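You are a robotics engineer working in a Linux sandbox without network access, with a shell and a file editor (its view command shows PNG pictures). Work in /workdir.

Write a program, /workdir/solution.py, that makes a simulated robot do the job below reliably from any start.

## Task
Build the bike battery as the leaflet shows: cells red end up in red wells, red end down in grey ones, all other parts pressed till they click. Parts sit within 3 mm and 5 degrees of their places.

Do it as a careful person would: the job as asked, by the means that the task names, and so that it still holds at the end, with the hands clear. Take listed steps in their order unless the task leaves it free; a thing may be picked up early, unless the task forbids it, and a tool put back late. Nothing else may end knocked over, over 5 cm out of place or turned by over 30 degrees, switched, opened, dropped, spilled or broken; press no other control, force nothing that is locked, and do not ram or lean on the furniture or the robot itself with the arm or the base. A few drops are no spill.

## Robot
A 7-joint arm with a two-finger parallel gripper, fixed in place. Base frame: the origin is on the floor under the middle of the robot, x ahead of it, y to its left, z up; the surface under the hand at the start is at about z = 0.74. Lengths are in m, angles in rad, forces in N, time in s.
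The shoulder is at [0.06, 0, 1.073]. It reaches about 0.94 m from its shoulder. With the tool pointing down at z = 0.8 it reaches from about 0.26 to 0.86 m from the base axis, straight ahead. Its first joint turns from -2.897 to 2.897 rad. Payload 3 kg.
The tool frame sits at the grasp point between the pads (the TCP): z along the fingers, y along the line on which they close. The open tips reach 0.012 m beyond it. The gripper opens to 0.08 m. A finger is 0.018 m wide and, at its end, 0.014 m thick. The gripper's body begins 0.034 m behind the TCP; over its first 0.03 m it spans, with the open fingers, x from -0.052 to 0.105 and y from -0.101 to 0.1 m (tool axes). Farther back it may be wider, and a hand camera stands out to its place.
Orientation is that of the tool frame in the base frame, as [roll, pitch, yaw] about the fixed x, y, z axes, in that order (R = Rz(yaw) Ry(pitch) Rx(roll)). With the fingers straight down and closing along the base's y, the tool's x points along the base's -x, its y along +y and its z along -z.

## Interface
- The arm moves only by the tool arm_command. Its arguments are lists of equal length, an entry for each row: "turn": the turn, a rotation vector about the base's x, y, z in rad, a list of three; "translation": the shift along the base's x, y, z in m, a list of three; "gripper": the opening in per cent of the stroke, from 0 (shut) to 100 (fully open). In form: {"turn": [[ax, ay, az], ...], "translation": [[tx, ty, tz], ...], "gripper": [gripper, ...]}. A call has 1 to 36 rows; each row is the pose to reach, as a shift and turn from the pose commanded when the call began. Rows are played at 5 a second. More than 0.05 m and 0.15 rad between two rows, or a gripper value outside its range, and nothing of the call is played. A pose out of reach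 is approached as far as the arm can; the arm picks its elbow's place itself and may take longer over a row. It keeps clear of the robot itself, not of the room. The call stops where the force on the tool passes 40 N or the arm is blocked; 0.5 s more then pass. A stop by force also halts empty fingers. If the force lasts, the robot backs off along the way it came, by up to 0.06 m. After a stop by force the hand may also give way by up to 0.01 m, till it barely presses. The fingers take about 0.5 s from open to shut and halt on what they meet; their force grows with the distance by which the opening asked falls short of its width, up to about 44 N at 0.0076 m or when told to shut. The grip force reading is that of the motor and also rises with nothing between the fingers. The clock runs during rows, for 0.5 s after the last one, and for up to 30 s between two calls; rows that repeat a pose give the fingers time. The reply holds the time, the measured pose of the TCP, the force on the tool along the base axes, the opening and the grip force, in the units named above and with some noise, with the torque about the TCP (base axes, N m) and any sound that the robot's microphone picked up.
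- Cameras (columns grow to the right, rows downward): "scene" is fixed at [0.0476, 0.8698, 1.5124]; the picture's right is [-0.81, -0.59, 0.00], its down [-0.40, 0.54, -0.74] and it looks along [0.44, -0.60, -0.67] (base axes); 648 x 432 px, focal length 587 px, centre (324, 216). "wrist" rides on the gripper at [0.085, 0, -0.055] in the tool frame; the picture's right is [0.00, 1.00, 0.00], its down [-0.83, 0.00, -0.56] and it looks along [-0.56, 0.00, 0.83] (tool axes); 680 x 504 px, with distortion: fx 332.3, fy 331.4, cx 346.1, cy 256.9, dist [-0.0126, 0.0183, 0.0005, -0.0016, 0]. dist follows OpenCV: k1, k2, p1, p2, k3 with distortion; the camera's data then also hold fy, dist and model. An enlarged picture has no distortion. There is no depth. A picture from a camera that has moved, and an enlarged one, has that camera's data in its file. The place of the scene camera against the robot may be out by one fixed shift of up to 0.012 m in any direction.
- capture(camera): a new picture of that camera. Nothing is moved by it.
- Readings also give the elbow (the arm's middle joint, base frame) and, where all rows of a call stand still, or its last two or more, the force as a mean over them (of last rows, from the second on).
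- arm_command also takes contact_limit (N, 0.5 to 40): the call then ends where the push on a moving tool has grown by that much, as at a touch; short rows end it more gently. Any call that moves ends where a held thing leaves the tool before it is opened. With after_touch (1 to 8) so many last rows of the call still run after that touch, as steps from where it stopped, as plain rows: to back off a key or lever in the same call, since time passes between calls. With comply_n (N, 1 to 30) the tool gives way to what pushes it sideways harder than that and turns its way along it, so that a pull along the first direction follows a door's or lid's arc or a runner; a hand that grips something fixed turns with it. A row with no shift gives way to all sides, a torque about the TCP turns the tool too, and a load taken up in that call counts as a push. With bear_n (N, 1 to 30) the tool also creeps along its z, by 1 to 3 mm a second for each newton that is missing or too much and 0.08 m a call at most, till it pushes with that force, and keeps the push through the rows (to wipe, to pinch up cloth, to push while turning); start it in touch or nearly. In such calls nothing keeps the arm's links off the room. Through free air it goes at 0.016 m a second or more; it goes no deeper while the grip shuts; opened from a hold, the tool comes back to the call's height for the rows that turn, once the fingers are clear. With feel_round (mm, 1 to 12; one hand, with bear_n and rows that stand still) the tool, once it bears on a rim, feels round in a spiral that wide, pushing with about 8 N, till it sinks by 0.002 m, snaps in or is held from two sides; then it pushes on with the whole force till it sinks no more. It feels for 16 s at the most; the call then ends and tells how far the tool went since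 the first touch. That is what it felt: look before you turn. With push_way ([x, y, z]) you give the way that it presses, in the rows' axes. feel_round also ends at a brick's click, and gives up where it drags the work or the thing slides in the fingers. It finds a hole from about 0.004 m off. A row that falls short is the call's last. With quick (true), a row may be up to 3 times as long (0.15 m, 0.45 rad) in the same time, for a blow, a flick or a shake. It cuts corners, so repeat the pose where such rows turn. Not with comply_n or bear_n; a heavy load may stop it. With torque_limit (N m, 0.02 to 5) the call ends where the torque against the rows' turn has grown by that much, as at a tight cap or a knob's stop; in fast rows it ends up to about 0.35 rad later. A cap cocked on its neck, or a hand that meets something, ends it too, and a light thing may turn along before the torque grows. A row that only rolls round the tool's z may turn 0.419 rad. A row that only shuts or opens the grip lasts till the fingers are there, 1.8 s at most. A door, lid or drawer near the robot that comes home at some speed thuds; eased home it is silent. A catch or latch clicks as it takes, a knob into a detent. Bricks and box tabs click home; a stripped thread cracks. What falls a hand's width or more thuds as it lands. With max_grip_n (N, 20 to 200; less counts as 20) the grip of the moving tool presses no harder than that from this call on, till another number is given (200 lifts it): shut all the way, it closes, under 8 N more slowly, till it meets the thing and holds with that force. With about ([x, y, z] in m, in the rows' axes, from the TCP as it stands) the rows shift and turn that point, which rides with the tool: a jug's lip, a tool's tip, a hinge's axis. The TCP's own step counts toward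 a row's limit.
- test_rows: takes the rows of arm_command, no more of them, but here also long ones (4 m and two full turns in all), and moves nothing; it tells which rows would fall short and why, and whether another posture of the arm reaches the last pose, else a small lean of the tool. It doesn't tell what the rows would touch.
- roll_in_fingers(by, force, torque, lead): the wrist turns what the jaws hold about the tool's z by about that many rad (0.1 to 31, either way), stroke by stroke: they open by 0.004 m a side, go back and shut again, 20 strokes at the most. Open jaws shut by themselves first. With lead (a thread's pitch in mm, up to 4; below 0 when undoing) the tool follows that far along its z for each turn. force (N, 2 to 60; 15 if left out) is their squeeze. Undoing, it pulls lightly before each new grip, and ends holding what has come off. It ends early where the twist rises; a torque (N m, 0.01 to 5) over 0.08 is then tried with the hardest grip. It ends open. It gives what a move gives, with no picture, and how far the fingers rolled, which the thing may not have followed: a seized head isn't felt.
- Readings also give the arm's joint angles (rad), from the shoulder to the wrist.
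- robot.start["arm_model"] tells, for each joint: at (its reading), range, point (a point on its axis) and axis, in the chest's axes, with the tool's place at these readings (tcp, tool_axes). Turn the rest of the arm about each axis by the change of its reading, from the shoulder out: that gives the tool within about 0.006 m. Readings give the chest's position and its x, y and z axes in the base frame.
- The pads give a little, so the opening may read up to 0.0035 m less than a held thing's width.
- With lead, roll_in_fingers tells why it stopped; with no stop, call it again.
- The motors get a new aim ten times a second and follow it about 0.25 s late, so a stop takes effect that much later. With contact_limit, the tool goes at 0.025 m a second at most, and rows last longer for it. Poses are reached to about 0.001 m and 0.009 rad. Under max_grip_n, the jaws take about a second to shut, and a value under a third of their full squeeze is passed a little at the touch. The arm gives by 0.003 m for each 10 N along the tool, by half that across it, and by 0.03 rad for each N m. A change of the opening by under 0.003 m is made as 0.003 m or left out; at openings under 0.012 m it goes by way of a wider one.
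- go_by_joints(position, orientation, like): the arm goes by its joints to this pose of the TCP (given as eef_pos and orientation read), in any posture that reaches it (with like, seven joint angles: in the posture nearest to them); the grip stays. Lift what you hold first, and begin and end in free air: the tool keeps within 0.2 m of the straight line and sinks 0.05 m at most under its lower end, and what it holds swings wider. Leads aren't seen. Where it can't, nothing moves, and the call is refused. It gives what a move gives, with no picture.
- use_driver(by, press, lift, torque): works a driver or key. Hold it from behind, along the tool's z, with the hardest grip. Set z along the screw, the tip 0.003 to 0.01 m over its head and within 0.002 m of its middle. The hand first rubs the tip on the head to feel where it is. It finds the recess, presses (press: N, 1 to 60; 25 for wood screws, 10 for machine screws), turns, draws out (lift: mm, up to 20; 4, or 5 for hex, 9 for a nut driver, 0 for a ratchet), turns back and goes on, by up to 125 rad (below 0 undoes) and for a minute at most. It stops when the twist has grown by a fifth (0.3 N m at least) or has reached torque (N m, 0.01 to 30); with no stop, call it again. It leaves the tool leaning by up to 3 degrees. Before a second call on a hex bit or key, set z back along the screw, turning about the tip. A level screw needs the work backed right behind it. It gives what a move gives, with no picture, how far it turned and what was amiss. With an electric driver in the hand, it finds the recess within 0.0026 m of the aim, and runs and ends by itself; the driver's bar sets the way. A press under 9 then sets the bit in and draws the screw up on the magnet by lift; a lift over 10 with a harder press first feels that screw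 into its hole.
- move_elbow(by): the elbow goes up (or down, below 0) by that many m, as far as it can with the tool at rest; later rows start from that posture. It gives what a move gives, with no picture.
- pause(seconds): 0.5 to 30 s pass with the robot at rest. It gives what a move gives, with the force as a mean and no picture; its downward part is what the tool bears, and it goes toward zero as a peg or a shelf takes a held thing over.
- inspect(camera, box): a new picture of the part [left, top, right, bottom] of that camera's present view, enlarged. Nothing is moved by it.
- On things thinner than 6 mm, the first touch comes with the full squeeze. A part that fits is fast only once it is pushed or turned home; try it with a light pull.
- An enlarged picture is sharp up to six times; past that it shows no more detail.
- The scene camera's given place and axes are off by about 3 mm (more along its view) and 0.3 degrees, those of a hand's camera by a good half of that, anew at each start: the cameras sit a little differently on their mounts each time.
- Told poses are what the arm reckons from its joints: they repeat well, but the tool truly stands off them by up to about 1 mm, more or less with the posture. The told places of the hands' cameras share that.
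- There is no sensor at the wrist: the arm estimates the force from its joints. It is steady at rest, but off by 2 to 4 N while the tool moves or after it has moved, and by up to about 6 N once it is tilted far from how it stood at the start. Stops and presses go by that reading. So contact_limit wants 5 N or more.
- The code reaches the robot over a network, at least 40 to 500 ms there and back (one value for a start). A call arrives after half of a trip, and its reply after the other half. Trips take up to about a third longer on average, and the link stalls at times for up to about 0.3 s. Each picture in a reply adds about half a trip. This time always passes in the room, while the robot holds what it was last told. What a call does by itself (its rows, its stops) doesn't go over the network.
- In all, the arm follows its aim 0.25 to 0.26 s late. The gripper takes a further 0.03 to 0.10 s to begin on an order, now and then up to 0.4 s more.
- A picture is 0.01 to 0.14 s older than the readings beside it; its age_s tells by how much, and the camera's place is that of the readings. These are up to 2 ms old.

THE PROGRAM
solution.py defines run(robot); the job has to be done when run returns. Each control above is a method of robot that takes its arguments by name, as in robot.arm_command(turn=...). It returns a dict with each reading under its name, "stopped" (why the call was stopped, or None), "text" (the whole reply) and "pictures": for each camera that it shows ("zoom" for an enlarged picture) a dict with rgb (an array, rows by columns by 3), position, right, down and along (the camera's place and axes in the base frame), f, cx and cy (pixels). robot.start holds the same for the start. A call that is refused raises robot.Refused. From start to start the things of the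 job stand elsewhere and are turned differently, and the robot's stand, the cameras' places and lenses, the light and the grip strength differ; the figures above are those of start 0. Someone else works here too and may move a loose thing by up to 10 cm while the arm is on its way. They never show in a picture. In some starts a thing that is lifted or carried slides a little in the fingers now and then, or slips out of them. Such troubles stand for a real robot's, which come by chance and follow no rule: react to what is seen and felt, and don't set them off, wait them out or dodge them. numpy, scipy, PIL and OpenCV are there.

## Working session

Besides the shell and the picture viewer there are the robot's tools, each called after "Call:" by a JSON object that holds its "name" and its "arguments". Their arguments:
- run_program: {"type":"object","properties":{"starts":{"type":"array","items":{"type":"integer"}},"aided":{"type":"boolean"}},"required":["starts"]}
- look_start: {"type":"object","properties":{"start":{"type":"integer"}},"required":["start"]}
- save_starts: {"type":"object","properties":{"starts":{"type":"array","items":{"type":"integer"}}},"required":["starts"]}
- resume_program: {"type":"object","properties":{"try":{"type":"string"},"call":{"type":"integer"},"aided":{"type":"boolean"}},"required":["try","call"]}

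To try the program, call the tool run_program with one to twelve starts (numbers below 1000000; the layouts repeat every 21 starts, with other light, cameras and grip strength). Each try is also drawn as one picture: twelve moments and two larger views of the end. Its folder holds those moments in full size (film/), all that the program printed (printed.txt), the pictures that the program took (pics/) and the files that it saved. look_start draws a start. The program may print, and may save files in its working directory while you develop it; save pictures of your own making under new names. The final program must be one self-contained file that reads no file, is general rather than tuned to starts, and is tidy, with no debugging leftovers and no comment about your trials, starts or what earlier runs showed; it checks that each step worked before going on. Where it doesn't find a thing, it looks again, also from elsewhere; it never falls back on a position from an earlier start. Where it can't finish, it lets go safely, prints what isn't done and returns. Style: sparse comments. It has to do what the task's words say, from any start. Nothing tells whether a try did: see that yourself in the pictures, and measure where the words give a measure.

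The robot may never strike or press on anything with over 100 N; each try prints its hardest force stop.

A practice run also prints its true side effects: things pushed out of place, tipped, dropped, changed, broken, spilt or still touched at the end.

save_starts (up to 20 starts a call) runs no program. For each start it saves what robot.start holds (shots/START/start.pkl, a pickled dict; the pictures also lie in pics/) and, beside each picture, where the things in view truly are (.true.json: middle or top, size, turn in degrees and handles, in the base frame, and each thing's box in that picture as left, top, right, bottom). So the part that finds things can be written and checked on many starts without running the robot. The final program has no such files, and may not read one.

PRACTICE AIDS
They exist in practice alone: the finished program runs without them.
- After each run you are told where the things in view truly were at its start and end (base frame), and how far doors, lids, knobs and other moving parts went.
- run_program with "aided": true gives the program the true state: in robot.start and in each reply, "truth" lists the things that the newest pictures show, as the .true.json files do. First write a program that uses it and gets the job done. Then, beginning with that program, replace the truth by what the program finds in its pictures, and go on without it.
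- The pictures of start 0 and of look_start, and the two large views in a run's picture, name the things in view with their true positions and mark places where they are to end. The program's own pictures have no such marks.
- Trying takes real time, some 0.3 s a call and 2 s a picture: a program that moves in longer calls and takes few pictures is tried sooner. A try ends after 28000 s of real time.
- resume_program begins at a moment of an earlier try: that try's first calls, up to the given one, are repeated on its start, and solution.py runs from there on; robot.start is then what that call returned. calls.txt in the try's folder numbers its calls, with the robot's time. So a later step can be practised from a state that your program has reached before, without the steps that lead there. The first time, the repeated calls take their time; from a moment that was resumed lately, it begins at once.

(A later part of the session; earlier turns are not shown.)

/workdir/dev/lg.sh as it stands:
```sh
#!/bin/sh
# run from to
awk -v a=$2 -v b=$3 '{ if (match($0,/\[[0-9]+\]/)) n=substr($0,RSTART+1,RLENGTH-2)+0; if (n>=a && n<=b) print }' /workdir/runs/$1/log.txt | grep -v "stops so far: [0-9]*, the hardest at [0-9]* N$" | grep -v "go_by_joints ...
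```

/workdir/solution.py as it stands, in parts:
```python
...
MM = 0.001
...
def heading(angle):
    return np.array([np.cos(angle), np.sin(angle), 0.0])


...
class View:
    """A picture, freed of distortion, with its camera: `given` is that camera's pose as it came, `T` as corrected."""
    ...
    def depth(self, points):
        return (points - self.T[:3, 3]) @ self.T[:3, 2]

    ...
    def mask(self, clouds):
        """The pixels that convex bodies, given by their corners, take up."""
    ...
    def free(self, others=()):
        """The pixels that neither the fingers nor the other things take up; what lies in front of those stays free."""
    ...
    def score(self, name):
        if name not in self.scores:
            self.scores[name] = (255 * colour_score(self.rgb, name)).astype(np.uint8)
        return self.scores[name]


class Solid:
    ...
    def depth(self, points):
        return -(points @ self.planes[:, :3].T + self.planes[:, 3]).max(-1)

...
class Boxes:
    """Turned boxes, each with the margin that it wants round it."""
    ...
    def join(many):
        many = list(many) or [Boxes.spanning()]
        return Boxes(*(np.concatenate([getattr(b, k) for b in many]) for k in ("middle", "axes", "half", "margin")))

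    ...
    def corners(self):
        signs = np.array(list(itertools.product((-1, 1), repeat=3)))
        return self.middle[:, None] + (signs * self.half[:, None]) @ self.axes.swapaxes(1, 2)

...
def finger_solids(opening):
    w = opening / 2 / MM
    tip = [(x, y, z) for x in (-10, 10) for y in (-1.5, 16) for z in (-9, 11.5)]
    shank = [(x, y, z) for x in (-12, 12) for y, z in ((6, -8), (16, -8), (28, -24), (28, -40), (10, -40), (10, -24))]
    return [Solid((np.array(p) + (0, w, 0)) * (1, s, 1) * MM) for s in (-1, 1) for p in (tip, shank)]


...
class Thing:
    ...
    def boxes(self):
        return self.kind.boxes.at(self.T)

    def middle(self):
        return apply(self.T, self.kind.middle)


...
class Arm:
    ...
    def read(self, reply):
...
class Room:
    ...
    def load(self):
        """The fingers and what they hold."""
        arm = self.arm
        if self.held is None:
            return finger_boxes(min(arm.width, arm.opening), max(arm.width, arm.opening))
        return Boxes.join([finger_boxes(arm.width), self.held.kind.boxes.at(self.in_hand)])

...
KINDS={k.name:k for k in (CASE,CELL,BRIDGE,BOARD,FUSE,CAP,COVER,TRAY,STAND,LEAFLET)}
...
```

```bash
cd /workdir && cat src/01_base.py src/04_things.py src/05_arm.py src/06_world.py
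```

```text
"""Builds the spare bike battery: cells, bridges, control board, fuse, socket cap and cover."""
import copy
import itertools

import cv2
import numpy as np
from scipy import ndimage
from scipy.spatial import ConvexHull
from scipy.spatial.transform import Rotation

MM = 0.001
DEG = np.pi / 180
X, Y, Z = np.eye(3)


class Trouble(Exception):
    """A step did not work out."""


# ---------------------------------------------------------------- poses

def unit(v):
    return v / np.linalg.norm(v)


def pose(R=None, p=(0, 0, 0)):
    T = np.eye(4)
    if R is not None:
        T[:3, :3] = R
    T[:3, 3] = p
    return T


def shift(*p):
    return pose(None, p[0] if len(p) == 1 else p)


def turn(vector):
    return pose(cv2.Rodrigues(np.asarray(vector, float))[0])


def turn_of(T):
    return Rotation.from_matrix(T[:3, :3]).as_rotvec()


def inv(T):
    return pose(T[:3, :3].T, -T[:3, :3].T @ T[:3, 3])


def apply(T, points):
    return points @ T[:3, :3].T + T[:3, 3]


def frame(y, z, p=(0, 0, 0)):
    z = unit(np.asarray(z, float))
    y = unit(y - z * (y @ z))
    return pose(np.stack([np.cross(y, z), y, z], 1), p)


def heading(angle):
    return np.array([np.cos(angle), np.sin(angle), 0.0])


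def apart(A, B):
    return np.linalg.norm(A[:3, 3] - B[:3, 3]), np.linalg.norm(turn_of(inv(A) @ B))


def nudged(T, x):
    """T shifted by x[:3] and turned about its own origin by x[3:], both in the outer axes."""
    return pose(turn(x[3:])[:3, :3] @ T[:3, :3], T[:3, 3] + x[:3])


def between(A, B, k):
    return nudged(A, k * np.r_[B[:3, 3] - A[:3, 3], turn_of(B @ inv(A))])


def ramp(v, low, high):
    return np.clip((v - low) / (high - low), 0, 1)


# ---------------------------------------------------------------- the things (sizes in mm)

class Kind:
    """A sort of thing: its shape, and the (pitch, roll) in degrees at which it can lie or lean, the stable ones first."""

    def __init__(self, name, solids, boxes, rests=((0, 0),), round_=False, stable=1, sign=None):
        self.name, self.solids, self.boxes, self.round = name, solids, boxes, round_
        self.points = np.vstack([s.points for s in solids])
        self.middle = (self.points.min(0) + self.points.max(0)) / 2
        self.radius = np.linalg.norm(self.points - self.middle, axis=1).max()
        self.grain = max(3 * MM, self.radius / 18)
        self.rests = [self.resting(turn(X * pitch * DEG) @ turn(Y * roll * DEG)) for pitch, roll in rests]
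        self.stable = self.rests[:stable]
        self.marks = {}
        chance = np.random.default_rng(0)
        for solid in solids:
            if solid.colour not in (None, "any"):
                points = solid.middle + 0.85 * (chance.uniform(solid.points.min(0), solid.points.max(0), (200, 3)) - solid.middle)
                points = points[solid.depth(points) > 0][:30]
                self.marks[solid.colour] = np.vstack([self.marks.get(solid.colour, points[:0]), points])
        self.colour = next(iter(self.marks))
        self.sign = sign or self.colour

    def showing(self, colour, eye):
        """Which of a colour's marks an eye, given in the thing's axes, sees on that colour."""
        entries = np.array([solid.cuts(eye, self.marks[colour], 0) for solid in self.solids])
        return np.array([solid.colour == colour for solid in self.solids])[entries.argmin(0)]

    def resting(self, R, height=0.0):
        """The pose, turned by R, in which it lies at that height with its middle over the origin."""
        return shift(*-apply(R, self.middle)[:2], height - apply(R, self.points)[:, 2].min()) @ R


def cover_shell():
    points = block((71.9, 166.7, 100), (0, 0, 39.9), rounded=5.5).points
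    points[:, 2] = np.maximum(points[:, 2], 0)
    return Solid(points, "dark")


# The case's axes: x across, y towards the charging socket, z up from the table.
BENCH = (-0.207, -0.687, 0), (0.52, 0.66, 0.11)
WELLS = [((2 * row - 1) * 19, (column - 2) * 26, (row + column) % 2 == 0) for column in range(5) for row in (1, 0)]
CASE = Kind("case",
            [drum([(24.06, 21), (24.06, 38)], [(x, y)], "red" if red else None) for x, y, red in WELLS]
            + [block((57, 17.5, 16), (0, -79, 20))],
            Boxes.spanning((-62, 62, -150, 126, 0, 4), (-50, 50, -138, 114, 0, 11), (-33, 33, -92, 68, 0, 19),
                           (-31, 31, -64, 64, 0, 38), (-29, 29, -88, -70, 0, 28), (-17, 17, -121, -109, 0, 28),
                           (-7, 7, 84, 98, 0, 24)))
RIMS = [Solid(s.points) for s in CASE.solids] + [drum([(22.85, 37.95), (22.85, 38)], [(x, y)], "rim") for x, y, _ in WELLS]
LANDMARKS = RIMS[:10] + RIMS[11:] + [block((57.1, 17.1, 16.2), (0, -78.95, 20.1), "white"), block((124, 277.3, 3.6), (0, -11.45, 1.8), "any"),
                                    block((100, 252, 11), (0, -12, 5.5)), block((34, 12, 16), (0, -115, 20))]
CELL = Kind("cell",
            [drum([(15.8, -32.4), (18.1, -31.3), (18.1, 18.2)], colour="teal"),
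             drum([(18.3, 18.2), (18.3, 30.7), (15.8, 31.9)], colour="red"),
             drum([(14.3, -32.5), (14.3, -32.2)], colour="any"), drum([(7.9, 31.7), (7.9, 32.5)], colour="any")],
            Boxes.spanning((-9, 9, -5.5, 5.5, -32.5, 32.5), (-5.5, 5.5, -9, 9, -32.5, 32.5)),
            [(0, a) for a in (0, 90, 180, 27, 52, 70, 110, 128, 153)], True, 3)
BRIDGE = Kind("bridge",
              [drum([(24.4, 0), (24.4, 6.2)], [(0, y)], "orange") for y in (-19, 19)]
              + [drum([(24.4, 6.2), (24.4, 9.9), (23.6, 10.3)], [(0, -19), (0, 19)], "orange"),
                 block((17.6, 11.9, 14), (0, 0, 16.05), "orange", 1.2)],
              Boxes.spanning((-12, 12, -26, 26, 0, 10), (-8, 8, -31, 31, 0, 10), (-9, 9, -6, 6, 10, 23.1)),
              [(0, 0), (0, 104), (180, 0), (152, 0), (0, 85), (0, 135), (0, 35), (25, 0), (55, 0), (30, 100)], stable=3)
BOARD = Kind("control board",
             [block((1.5, 50, 42), (0, 0, 34.9), "board"), block((10, 50, 14), (0, 0, 7), "board")]
             + [block((4.25, 47.9, 18.9), (x, 0, 45.4), "steel", 0.4) for x in (-2.87, 2.87)],
             Boxes.spanning((-5, 5, -25, 25, 0, 56)),
             [(0, 0), (0, 90), (90, 0), (0, 180), (0, 65), (0, 115), (0, 30), (0, 150), (30, 90), (60, 90)], stable=2, sign="green")
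BOARD_BAND = Kind("green band", [block((1.5, 50, 22), (0, 0, 25), "green")], Boxes.spanning((-1, 1, -25, 25, 14, 36)),
                  list(itertools.product((0, 22, -22, 45, -45), (90, 68, 45))))
FUSE = Kind("fuse",
            [block((9, 29.2, 21), (0, 0, 10.5), "yellow", 1.2)] + [block((1, 8, 12.5), (0, y, -6.25), "metal") for y in (-8, 8)],
            Boxes.spanning((-4.5, 4.5, -14.6, 14.6, 0, 21), (-0.5, 0.5, -12, 12, -12.5, 0)),
            [(0, 90), (90, 0), (0, 180), (0, 0), (0, 55), (0, 125), (35, 90)])
CAP = Kind("socket cap", [drum([(19.9, 0), (19.9, 16.3), (17.5, 17.6)], colour="blue")],
           Boxes.spanning((-10, 10, -6, 6, 0, 17.6), (-6, 6, -10, 10, 0, 17.6)),
           [(0, 0), (0, 90), (0, 45)], True, 2)
COVER = Kind("cover",
             [cover_shell(), block((11.5, 70, 20), (0, 0, 96), "dark", 2)]
             + [block((0.4, 109.9, 34), (x, 0, 47.4), "label") for x in (-36.1, 36.1)],
             Boxes.spanning((-36, 36, -83.5, 83.5, 0, 90), (-6, 6, -35, 35, 90, 106)),
             [(0, 0), (0, 90), (0, 22), (0, 45), (0, 68), (0, 112), (0, 150), (18, 0), (40, 0), (90, 0), (15, 90), (35, 90)], stable=2)
COVER_WALLS = Boxes.spanning((-36, -33, -83, 83, 0, 90), (33, 36, -83, 83, 0, 90), (-36, 36, -83, 83, 87, 90))
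TRAY = Kind("tray", [block((84, 232, 24), (0, 0, 12), "white")], Boxes.spanning((-42, 42, -116, 116, 0, 24), margin=0.5))
STAND = Kind("board stand",
             [block((107, 70, 8), (0, 0, 4), "wood")]
             + [block(size, (x + s * dx, s * dy, 15)) for x in (-31.5, 31.5) for s in (-1, 1)
                for size, dx, dy in (((6, 64, 14), 9, 0), ((24, 6, 14), 0, 29))],
             Boxes.spanning((-53.5, 53.5, -35, 35, 0, 8), (19.5, 43.5, -32, 32, 8, 22), (-43.5, -19.5, -32, 32, 8, 22)))
LEAFLET = Kind("leaflet", [block((2, 420, 306), (1, 0, 153), "paper")],
               Boxes.join([Boxes.spanning((0, 150, -210, 210, -60, 45), margin=0.5), Boxes.spanning((0, 150, -210, 210, 50, 306), margin=6)]),
               [(0, 27.3)])
FURNITURE = (LEAFLET, TRAY, STAND)
SOCKETS = {(CELL, TRAY): 4, (CELL, CASE): 13.5, (BOARD, STAND): 8, (FUSE, STAND): 8}


class Place:
    """Where a part belongs, with the heights over that where it hovers, enters its seat and is surely inside."""

    def __init__(self, name, kind, T, lift, entry, play):
        self.name, self.kind, self.T = name, kind, T
        self.lift, self.entry, self.play = lift * MM, entry * MM, play * MM
        self.thing = None

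    def fill(self, thing):
        thing.T, thing.placed, self.thing = self.T, True, thing


def places(case):
    """All places, in the leaflet's order."""
    def at(x, y, z, R=turn(Z * np.pi / 2)):
        return case @ shift(np.array([x, y, z]) * MM) @ R

    return [*(Place("a cell, red end up", CELL, at(x, y, 46), 70, 26, 12) for x, y, red in WELLS if red),
            *(Place("a cell, red end down", CELL, at(x, y, 46, turn(X * np.pi)), 70, 26, 12) for x, y, red in WELLS if not red),
            *(Place("a bridge", BRIDGE, at(0, y, 73.2), 25, 6, 3.3) for x, y, _ in WELLS if x > 0),
            Place("the control board", BOARD, at(0, -79, 14), 30, 14, 7),
            Place("the fuse", FUSE, at(0, -115, 28), 25, 12.5, 7.5),
            Place("the socket cap", CAP, at(0, 91, 13), 25, 11, 4.5),
            Place("the cover", COVER, at(0, -12, 13.6, np.eye(4)), 92, 80, 5.5)]


def facing(thing, place):
    """1 for a thing that stands the way up that a place wants, -1 if it is upside down, 0 if it lies."""
    return round(thing.T[2, 2] * place.T[2, 2])


class Thing:
    def __init__(self, kind, T):
        self.kind, self.T = kind, T
        self.placed = False
        self.level = False

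    def boxes(self):
        return self.kind.boxes.at(self.T)

    def middle(self):
        return apply(self.T, self.kind.middle)


# ---------------------------------------------------------------- moving and looking

class Arm:
    """The robot's controls, in terms of poses."""

    def __init__(self, robot):
        self.robot = robot
        self.kin = Kinematics(robot.start)
        self.correction = np.eye(4)
        self.skews, self.learning = [], True
        self.clicks = 0
        self.gains = None
        self.lens = View(robot.start["pictures"]["wrist"])
        self.read(robot.start)
        self.aim = self.T
        self.opening = STROKE

    def read(self, reply):
        self.reply = reply
        self.T = pose(Rotation.from_euler("xyz", reply["orientation"]).as_matrix(), reply["eef_pos"])
        self.q = np.array(reply["joint angles"])
        self.width = reply["gripper_width"]
        self.force = np.array(reply.get("mean force", reply["wrist_force"]))
        self.stopped = reply["stopped"]
        self.clicks += any(sound in reply["text"].partition("heard:")[2] for sound in ("snap", "click"))

    def rows(self, poses):
        return dict(translation=[(T[:3, 3] - self.aim[:3, 3]).tolist() for T in poses],
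                    turn=[turn_of(T @ inv(self.aim)).tolist() for T in poses],
                    gripper=[float(np.clip(100 * self.opening / STROKE, 0, 100))] * len(poses))

    def play(self, poses, loaded=False, **options):
        """Runs through the poses. False if the arm was stopped or fell short."""
        while poses:
            count = 1
            while count < min(36, len(poses)) and apart(self.aim, poses[count])[1] < 2.6:
                count += 1
            chunk, poses = poses[:count], poses[count:]
            self.read(self.robot.arm_command(**self.rows(chunk), **options))
            off, turned = apart(self.T, chunk[-1])
            if self.stopped or not loaded and (off > 3 * MM or turned > 2 * DEG):
                self.aim = self.T
                return False
            self.aim = chunk[-1]
        return True

    def straight(self, T, step=0.03, hold=0, **options):
        far, turned = apart(self.aim, T)
        count = int(max(1, np.ceil(far / step), np.ceil(turned / 0.12)))
        return self.play([between(self.aim, T, (i + 1) / count) for i in range(count)] + [T] * hold, **options)

    def settle(self, T):
        """Takes out what the arm falls short of a pose by."""
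        for _ in range(2):
            far, turned = apart(self.T, T)
            if far < 0.4 * MM and turned < 0.3 * DEG:
                break
            self.aim = self.T
            self.play([between(self.T, T, 0.7)])
        self.aim = self.T

    def along(self, path, step=0.04):
        """Follows a densely sampled path, easing in and out."""
        cost = np.cumsum([0] + [max(far / step, turned / 0.13) for far, turned in map(apart, path, path[1:])])
        count = int(np.ceil(cost[-1])) + 2
        pace = np.minimum(np.minimum(np.arange(count), np.arange(count)[::-1]) + 1, 2)
        marks = np.interp(np.cumsum(pace) / pace.sum() * cost[-1], cost, np.arange(len(path)))
        first = np.minimum(marks.astype(int), len(path) - 2)
        return self.play([between(path[i], path[i + 1], m - i) for i, m in zip(first, marks)])

    def by_joints(self, T, q):
        try:
            self.read(self.robot.go_by_joints(position=T[:3, 3].tolist(), like=q.tolist(),
                                              orientation=Rotation.from_matrix(T[:3, :3]).as_euler("xyz").tolist()))
        except self.robot.Refused:
            return False
        far, turned = apart(self.T, T)
        there = far < 3 * MM and turned < 2 * DEG
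        self.aim = T if there else self.T
        return there and not self.stopped

    def set_opening(self, opening, rows=2):
        self.opening = opening
        return self.play([self.aim] * rows, loaded=True)

    def view(self, picture):
        """The camera's given pose differs from the tool's reading by a fixed skew, which is taken out."""
        if self.gains is None:
            self.gains = balance(picture["rgb"])
        view = View(picture, self.gains)
        if self.learning:
            seat = self.T @ MOUNT
            self.skews.append(np.r_[seat[:3, 3] - view.given[:3, 3], turn_of(seat @ inv(view.given))])
        view.width = self.width
        return self.corrected(view)

    def corrected(self, view):
        view.told = nudged(view.given, np.mean(self.skews, 0))
        view.T, view.hand = view.told @ self.correction, view.told @ inv(MOUNT)
        view.hidden = [(finger_solids(view.width), view.hand)]
        return view

    def capture(self):
        return self.view(self.robot.capture(camera="wrist")["pictures"]["wrist"])

    def camera(self, T):
        """The view that the wrist camera would have with the tool at T, without its picture."""
        view = copy.copy(self.lens)
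        view.T = T @ MOUNT @ self.correction
        view.hidden = [(finger_solids(self.width), T)]
        return view

    def zoom(self, points, border=0.015):
        """An enlarged picture of the given points and a border round them."""
        camera = self.camera(self.T)
        pixels = camera.project(points)
        low, high = pixels.min(0), pixels.max(0)
        room = high - low + 2 * border * camera.f[0] / max(camera.depth(points).mean(), 0.05)
        half = np.clip((room / camera.size).max(), 0.2, 1) * camera.size / 2
        middle = np.clip((low + high) / 2, half, camera.size - half)
        box = np.clip(np.r_[middle - half, middle + half].round(), 0, np.tile(camera.size, 2))
        return self.view(self.robot.inspect(camera="wrist", box=[int(b) for b in box])["pictures"]["zoom"])


LEVELS = [(0, 0), (0.025, 0), (0.05, 0), (0.05, 0.04), (0.075, 0), (0.075, 0.05), (0.1, 0), (0.1, 0.06), (0.135, 0), (0.135, 0.06),
          (0.18, 0.06), (0.1, 0.14), (0.25, 0.14)]


class Room:
    """What stands on the table, and ways for the arm between it."""

    def __init__(self, arm):
        self.arm, self.kin = arm, arm.kin
        self.table = 0.74
        self.things = []
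        self.walls = []
        self.held = None
        self.in_hand = np.eye(4)

    def set_top(self, corners):
        """Takes the table's outline, and spreads points over it."""
        self.edges = ConvexHull(corners[:, :2]).equations
        low, high = corners.min(0), corners.max(0)
        grid = np.array(list(itertools.product(np.arange(low[0], high[0], 0.025), np.arange(low[1], high[1], 0.025), [self.table])))
        self.surface = grid[(self.inland(grid) > 0.02) & (np.linalg.norm(grid - self.kin.shoulder, axis=1) < 0.85)]

    def inland(self, points):
        """How far points lie from the table's edge."""
        return -(points[..., :2] @ self.edges[:, :2].T + self.edges[:, 2]).max(-1)

    def obstacles(self, but=()):
        return Boxes.join([t.boxes() for t in self.things if t is not self.held and t not in but] + self.walls)

    def gaps(self, boxes, poses, obstacles, table=True):
        """The free room round the boxes at each of the poses."""
        if len(poses) > 300:
            return np.concatenate([self.gaps(boxes, poses[k:k + 300], obstacles, table) for k in range(0, len(poses), 300)])
        placed = boxes.at(poses)
        gaps = placed.gaps(obstacles)
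        if table:
            gaps = np.minimum(gaps, placed.lowest() - placed.margin - self.table)
        return gaps.reshape(-1, len(boxes.middle)).min(1)

    def arm_gaps(self, q, obstacles, fingers):
        forearm, wrist, tool = self.kin.frames(q)
        gaps = np.minimum(self.gaps(FOREARM, forearm, obstacles), self.gaps(WRIST, wrist, obstacles))
        return gaps if fingers is None else np.minimum(gaps, self.gaps(Boxes.join([PALM, fingers]), tool, obstacles))

    def load(self):
        """The fingers and what they hold."""
        arm = self.arm
        if self.held is None:
            return finger_boxes(min(arm.width, arm.opening), max(arm.width, arm.opening))
        return Boxes.join([finger_boxes(arm.width), self.held.kind.boxes.at(self.in_hand)])

    def raised(self, q, up, back):
        T = self.kin.frames(q)[2, 0]
        inward = unit((self.kin.shoulder - T[:3, 3]) * (1, 1, 0))
        return q if up == back == 0 else self.kin.solve(shift(up * Z + back * inward) @ T, q)

    def headroom(self, tool):
        """How far the hand and its load are above the height of any loose thing."""
        tops = [t.boxes().highest().max() for t in self.things if t.kind in GRIPS and not t.placed and t is not self.held]
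        return Boxes.join([PALM, self.load()]).at(tool).lowest().min() - max(tops + [self.table + 0.025]) - 0.018

    def route(self, goal):
        """Postures to pass on the way to a goal posture: the lowest way that keeps well clear of everything."""
        start, obstacles, load = self.arm.q, self.obstacles(), self.load()
        heights = [self.headroom(T) for T in self.kin.frames([start, goal])[2]]
        ends = np.clip(self.arm_gaps([start, goal], obstacles, load), -1, 0.025) - 0.002
        best, best_gap = None, -1
        for level, back in LEVELS:
            stops = [self.raised(q, max(0, level - z), back) for q, z in zip((start, goal), heights)]
            if stops[0] is None or stops[1] is None:
                continue
            stops = [start] + stops + [goal]
            path = self.through(stops, 0.04)
            places = self.kin.frames(path)[2, :, :3, 3]
            wanted = np.min([np.full(len(path), 0.023)]
                            + [e + 0.15 * np.linalg.norm(places - places[k], axis=1) for e, k in zip(ends, (0, -1))], 0)
            gap = min((self.arm_gaps(path, obstacles, load) - wanted).min(),
                      self.headroom(self.kin.frames(self.through(stops[1:3], 0.08))[2]) + 0.008)
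            if gap >= 0:
                return stops
            if gap > best_gap:
                best, best_gap = stops, gap
        return best if best_gap > -0.012 else None

    @staticmethod
    def through(stops, step):
        legs = [np.linspace(a, b, int(np.abs(b - a).max() / step) + 2)[1:] for a, b in zip(stops, stops[1:])]
        return np.vstack([stops[0]] + legs)

    def travel(self, T, q=None):
        arm = self.arm
        q = self.kin.solve(T) if q is None else q
        for attempt in range(3):
            stops = None if q is None else self.route(q)
            if stops is None:
                raise Trouble("no clear way to a pose")
            path = list(self.kin.frames(self.through(stops, 0.02))[2])
            path[0] = arm.aim
            if attempt == 0:
                there = arm.along(path)
            else:
                there = all(arm.by_joints(self.kin.frames(s)[2, 0], s) for s in stops[1:])
            if arm.stopped:
                raise Trouble(f"the arm was stopped on its way ({arm.stopped})")
            if there and (attempt or np.abs(arm.q - q)[3:].max() < 0.25):
                return
        raise Trouble("the arm did not reach a pose")

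    def viewpoint(self, eye, target, down):
        """A tool pose and posture from which the camera looks from near the eye at the target."""
        obstacles, load = self.obstacles(), self.load()
        inward = unit((self.kin.shoulder - eye) * (1, 1, 0))
        for back in np.arange(0, 0.4, 0.04):
            found = []
            for roll in np.arange(-180, 180, 15) * DEG:
                at = eye + back * inward * (1 if np.hypot(*eye[:2]) > 0.45 else -1)
                T = frame(down, target - at, at) @ turn(Z * roll) @ inv(MOUNT)
                q = self.kin.solve(T)
                if q is not None and T[2, 2] < -0.4 and self.arm_gaps(q, obstacles, load)[0] > 0.025:
                    found.append((self.kin.strain(q) + 0.5 * roll ** 2, T, q))
            found = [f for f in found if f[0] < 2]
            if found:
                return min(found, key=lambda f: f[0])[1:]
        raise Trouble("no place to look from")
```

```bash
cd /workdir && cat dev/x_dbg.py dev/x1.py; ls runs/027_start34 | head; cat runs/027_start34/printed.txt | cut -c1-200 | head -40; dev/lg.sh 027_start34 130 170
```

```text
import pickle, time, os, re
np.set_printoptions(precision=2, suppress=True, linewidth=220)
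KINDS={k.name:k for k in (CASE,CELL,BRIDGE,BOARD,FUSE,CAP,COVER,TRAY,STAND,LEAFLET)}
DBG={'job':None,'calls':0,'verbose':True}
def d6(A,B):
    return np.r_[(A[:3,3]-B[:3,3])/MM, turn_of(A@inv(B))/DEG]
def record(tag,thing,view):
    job=DBG['job']; r=job.room
    v={k:x for k,x in vars(view).items() if k not in('rgb','scores','hidden')}
    v['png']=cv2.imencode('.png',(view.rgb*255).round().astype(np.uint8))[1]
    with open('fits.pkl','ab') as f:
        pickle.dump(dict(tag=tag,n=DBG['calls'],view=v,index=r.things.index(thing),things=[(t.kind.name,{k:x for k,x in vars(t).items() if k!='kind'}) for t in r.things],
            in_hand=r.in_hand,gripped=job.eyes.gripped,case=job.eyes.case,table=r.table,edges=r.edges),f)
def note(tag,*a):
    job=DBG['job']; n=DBG['calls']
    if tag in('wide','close','hand','case','audit'): record(tag,a[0],a[4])
    if tag in('wide','close'): print(f'  [{n}] {tag} {a[0].kind.name} moved {d6(a[1],a[0].T)} share {a[2]:.2f} like {a[3]:.2f}')
    elif tag=='audit': print(f'  [{n}] audit {d6(a[1],a[0].T)} share {a[2]:.2f} right {a[3]:.2f} wrong {a[5]:.2f}')
    elif tag=='hand':
        print(f'  [{n}] hand moved {d6(a[1],job.eyes.gripped)} share {a[2]:.2f} like {a[3]:.2f}')
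    elif tag=='case': print(f'  [{n}] case {d6(a[1],job.eyes.case)} share {a[2]:.2f}')
    elif tag=='plan':
        f=lambda h:f't{np.degrees(np.arccos(-h.tool[2,2].clip(-1,1))):.0f}o{(h.opening-h.grip.width)/2/MM:.0f}'
        print(f'[{n}] t={job.arm.reply["time"]:.0f} PLAN {a[0]} {a[1]:.1f} w{a[2].grip.width/MM:.0f} {f(a[2])}>{f(a[3])} home={a[3].home} from {apply(inv(job.eyes.case),a[2].T[:3,3])/MM}')
    else: print(f'  [{n}]',tag,*a)
class Proxy:
    def __init__(s,r): s.r=r; s.start=r.start; s.Refused=r.Refused; s.last=None
    def __getattr__(s,name):
        f=getattr(s.r,name)
        def g(**k):
            DBG['calls']+=1
            r=f(**k)
            if 'eef_pos' in r:
                extra=[l for l in r['text'].split('\n') if not re.match(r'(time|eef_pos|orientation|wrist_force|torque|gripper_width|gripper_force|joint angles|elbow|chest|mean force|mean torque|joints allow)',l) and l.strip()]
                opts={a:b for a,b in k.items() if a not in('turn','translation','gripper','position','orientation','like')}
                if extra or r['stopped'] or (opts and 'contact_limit' not in opts) or name!='arm_command':
                    job=DBG['job']; p=np.array(r['eef_pos'])
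                    if job.eyes.case is not None: p=apply(inv(job.eyes.case),p)
                    print(f'    [{DBG["calls"]}] {name} {opts} at {p/MM} F {np.array(r["wrist_force"])} w {r["gripper_width"]/MM:.1f} | {" ".join(extra).replace("the force on the tool changed by as much as was asked; the commanded pose now lies on the","touch")[:260]}')
            return r
        return g
def checkpoint(job):
    a,r=job.arm,job.room
    st=dict(kin=vars(a.kin),arm={k:v for k,v in vars(a).items() if k not in('robot','kin','reply','lens')},lens={k:v for k,v in vars(a.lens).items() if k!='rgb'},
        room={k:v for k,v in vars(r).items() if k in('table','edges','surface','in_hand')},walls=[vars(w) for w in r.walls],
        things=[(t.kind.name,{k:v for k,v in vars(t).items() if k!='kind'}) for t in r.things],held=r.things.index(r.held) if r.held else None,
        eyes={k:v for k,v in vars(job.eyes).items() if k not in('room','arm')},hands={k:v for k,v in vars(job.hands).items() if isinstance(v,(int,float,np.ndarray))},
        filled=[r.things.index(p.thing) if p.thing else None for p in job.places],failed=job.planner.failed,calls=DBG['calls'])
    pickle.dump(st,open(f'ck{DBG["calls"]}.pkl','wb'))
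def restore(robot,path):
    st=pickle.load(open(path,'rb')); job=Job.__new__(Job); a=Arm.__new__(Arm); a.kin=Kinematics.__new__(Kinematics); vars(a.kin).update(st['kin']); vars(a).update(st['arm'])
    a.lens=View.__new__(View); vars(a.lens).update(st['lens']); a.robot=Proxy(robot); a.reply={'time':0}
    job.arm=a; r=job.room=Room(a); vars(r).update(st['room']); r.walls=[Boxes(**w) for w in st['walls']]
    for n,v in st['things']:
        t=Thing(KINDS[n],None); vars(t).update(v); r.things.append(t)
    r.held=None if st['held'] is None else r.things[st['held']]
    job.planner=Planner(r); job.eyes=Eyes(r); vars(job.eyes).update(st['eyes']); job.hands=Hands(r,job.eyes,job.planner); vars(job.hands).update(st['hands'])
    job.places=places(job.eyes.case); job.setbacks=(Trouble,robot.Refused); job.planner.failed=st.get('failed',[])
    for p,k in zip(job.places,st['filled']): p.thing=None if k is None else r.things[k]
    DBG['job']=job; DBG['calls']=st['calls']
    return job
def fresh(robot):
    job=DBG['job']=Job(Proxy(robot))
    job.retry(job.eyes.begin); job.places=places(job.eyes.case)
    print('case',job.eyes.case[:3,3]/MM,d6(job.arm.correction,np.eye(4)),len(job.room.things))
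    return job
def run(robot):
    import io,contextlib,traceback
    log=open('log.txt','w',buffering=1)
    with contextlib.redirect_stdout(log):
        try:
            job=begin(robot); job.work(); checkpoint(job)
        except Exception:
            traceback.print_exc(file=log)
        DBG['job'].finish()
    L=open('log.txt').read().split('\n')
    print('\n'.join(l[:100] for l in L if re.search('Setback|Error|Trouble|stranger|DROP|Not done|is built',l) and 'raise' not in l and '(dropped)' not in l)[-1300:])
begin=fresh
calls.txt
ck108.pkl
ck133.pkl
ck161.pkl
ck180.pkl
ck201.pkl
ck220.pkl
ck243.pkl
ck266.pkl
ck287.pkl
  [139] stranger False
Setback: something has been moved.
  [163] stranger True
  [292] stranger False
Setback: something has been moved.
  [315] stranger True
The battery is built.
    [130] {'contact_limit': 7} at [19.31 25.88 72.28] F [ 0.2 -0.9  0.5] w 18.0 | stopped in row 12: touch
  [130] touch [-0.17 -0.49  0.56  0.03 -0.18 -0.12] [ 0.2 -0.9  0.5]
  [133] audit [ 0.1  -0.38  0.21  0.35  0.12  0.  ] share 0.86 right 0.96 wrong 0.00
[133] t=259 PLAN a cell, red end up 0.2 w18 t0o8>t0o8 home=True from [-56.89 477.    32.5 ]
  [139] wide cell moved [ 0.49  0.52 -0.03  0.    0.    0.  ] share 0.76 like 0.80
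  [139] stranger False
Setback: something has been moved.
[161] t=311 PLAN a cell, red end up 0.2 w18 t0o8>t0o8 home=True from [-56.79 476.78  32.5 ]
  [163] wide cell moved [ 0.76  0.63 -0.05  0.    0.    0.  ] share 0.87 like 0.87
  [163] stranger True
  [165] close cell moved [-0.2  -0.05  0.    0.    0.    0.  ] share 0.87 like 0.91
  [167] down [ 0.12  0.02  0.13 -0.02  0.09  0.1 ]
  [168] grip 18.4 38.2
  [170] hand moved [ 0.1   0.13  0.11 -0.23  0.17  0.  ] share 0.98 like 0.98
```

```bash
cd /workdir && cat dev/show.py; cat > dev/w1.py <<'E'
import sys,pickle
exec(open('/workdir/solution.py').read())
run_,n=sys.argv[1].split(':'); a,b=run_.split('.'); d=f'/workdir/runs/{a}_start{b}'
f=open(d+'/fits.pkl','rb'); 
while True:
    r=pickle.load(f)
    if r['n']==int(n) and r['tag']=='wide': break
v=View.__new__(View); vars(v).update(r['view']); v.rgb=cv2.imdecode(v.png,1).astype(np.float32)/255; v.scores={}
v.hidden=[(finger_solids(v.width),v.hand)]
things=[]
for nm,x in r['things']:
    t=Thing(KINDS[nm],None); vars(t).update(x); things.append(t)
near=things[r['index']].middle()
ring = near * (1, 1, 0) + Z * r['table'] + np.array([q * heading(a) for q in np.arange(0, 0.17, 0.02) for a in np.arange(0, 6.2, 0.2)])
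known=Boxes.join([t.boxes() for t in things]); known.half=known.half+5*MM
inl=-(ring[..., :2] @ r['edges'][:, :2].T + r['edges'][:, 2]).max(-1)
bare = v.free() * v.mask([ring[inl > 0.025]]) * (1 - v.mask(known.corners()))
img=(v.rgb*255).astype(np.uint8).copy(); o=img.copy(); o[bare==0]//=2
for colour in ("red", "teal", "orange", "yellow", "blue", "green", "dark"):
    size = int((14 if colour == "dark" else 6) * MM * v.f[0] / max(v.depth(near), 0.1))
    m=cv2.erode(bare * (v.score(colour) > 170), np.ones((size, size), np.uint8), borderValue=0)
    print(colour,size,m.sum()); o[m>0]=(255,0,255)
cv2.imwrite('/workdir/v/a.png',np.hstack([img,o])[...,::-1])
E
python dev/w1.py 027.34:139; cp v/a.png v/b.png; python dev/w1.py 027.34:292; python -c "
import cv2,numpy as np
cv2.imwrite('v/a.png',np.vstack([cv2.imread('v/b.png'),cv2.imread('v/a.png')]))"
```

```text
exec(open('/workdir/dev/rec.py').read())
ims=[]
for a in sys.argv[2:]:
    run,ns=a.split(':'); run=run if '_' in run else run.replace('.','_start').zfill(3)
    for o in records(run,None,None,[int(n) for n in ns.split(',')]):
        NOTES.clear(); k=o.thing.kind
        try:
            if o.tag=='hand': T0=o.view.hand@o.eyes.gripped; o.eyes.in_hand(o.view); T=o.view.hand@o.room.in_hand; S=k.solids
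            elif o.tag=='case': T0=o.eyes.case; o.eyes.case_in(o.view); T=NOTES[-1][2]; S=LANDMARKS
            else: T0=o.thing.T; S=k.solids; o.eyes.confirm(o.view,o.thing,(6,4,3,2) if o.tag=='wide' else (3,2,1.2,.8)); T=o.thing.T
        except Trouble: T=NOTES[-1][2]
        ims.append(draw(o.view,[(S,T0,(255,0,255)),(S,T,(0,255,0))],f'{run[:3]}.{run[9:]} {o.n} {o.tag}'))
c=int(sys.argv[1]); w=min(680,1800//c); tile(ims,c,size=(w,w*504//680))
red 13 0
teal 13 0
orange 13 0
yellow 13 0
blue 13 0
green 13 0
dark 30 2908
red 11 0
teal 11 0
orange 11 0
yellow 11 0
blue 11 0
green 11 0
dark 27 354
```

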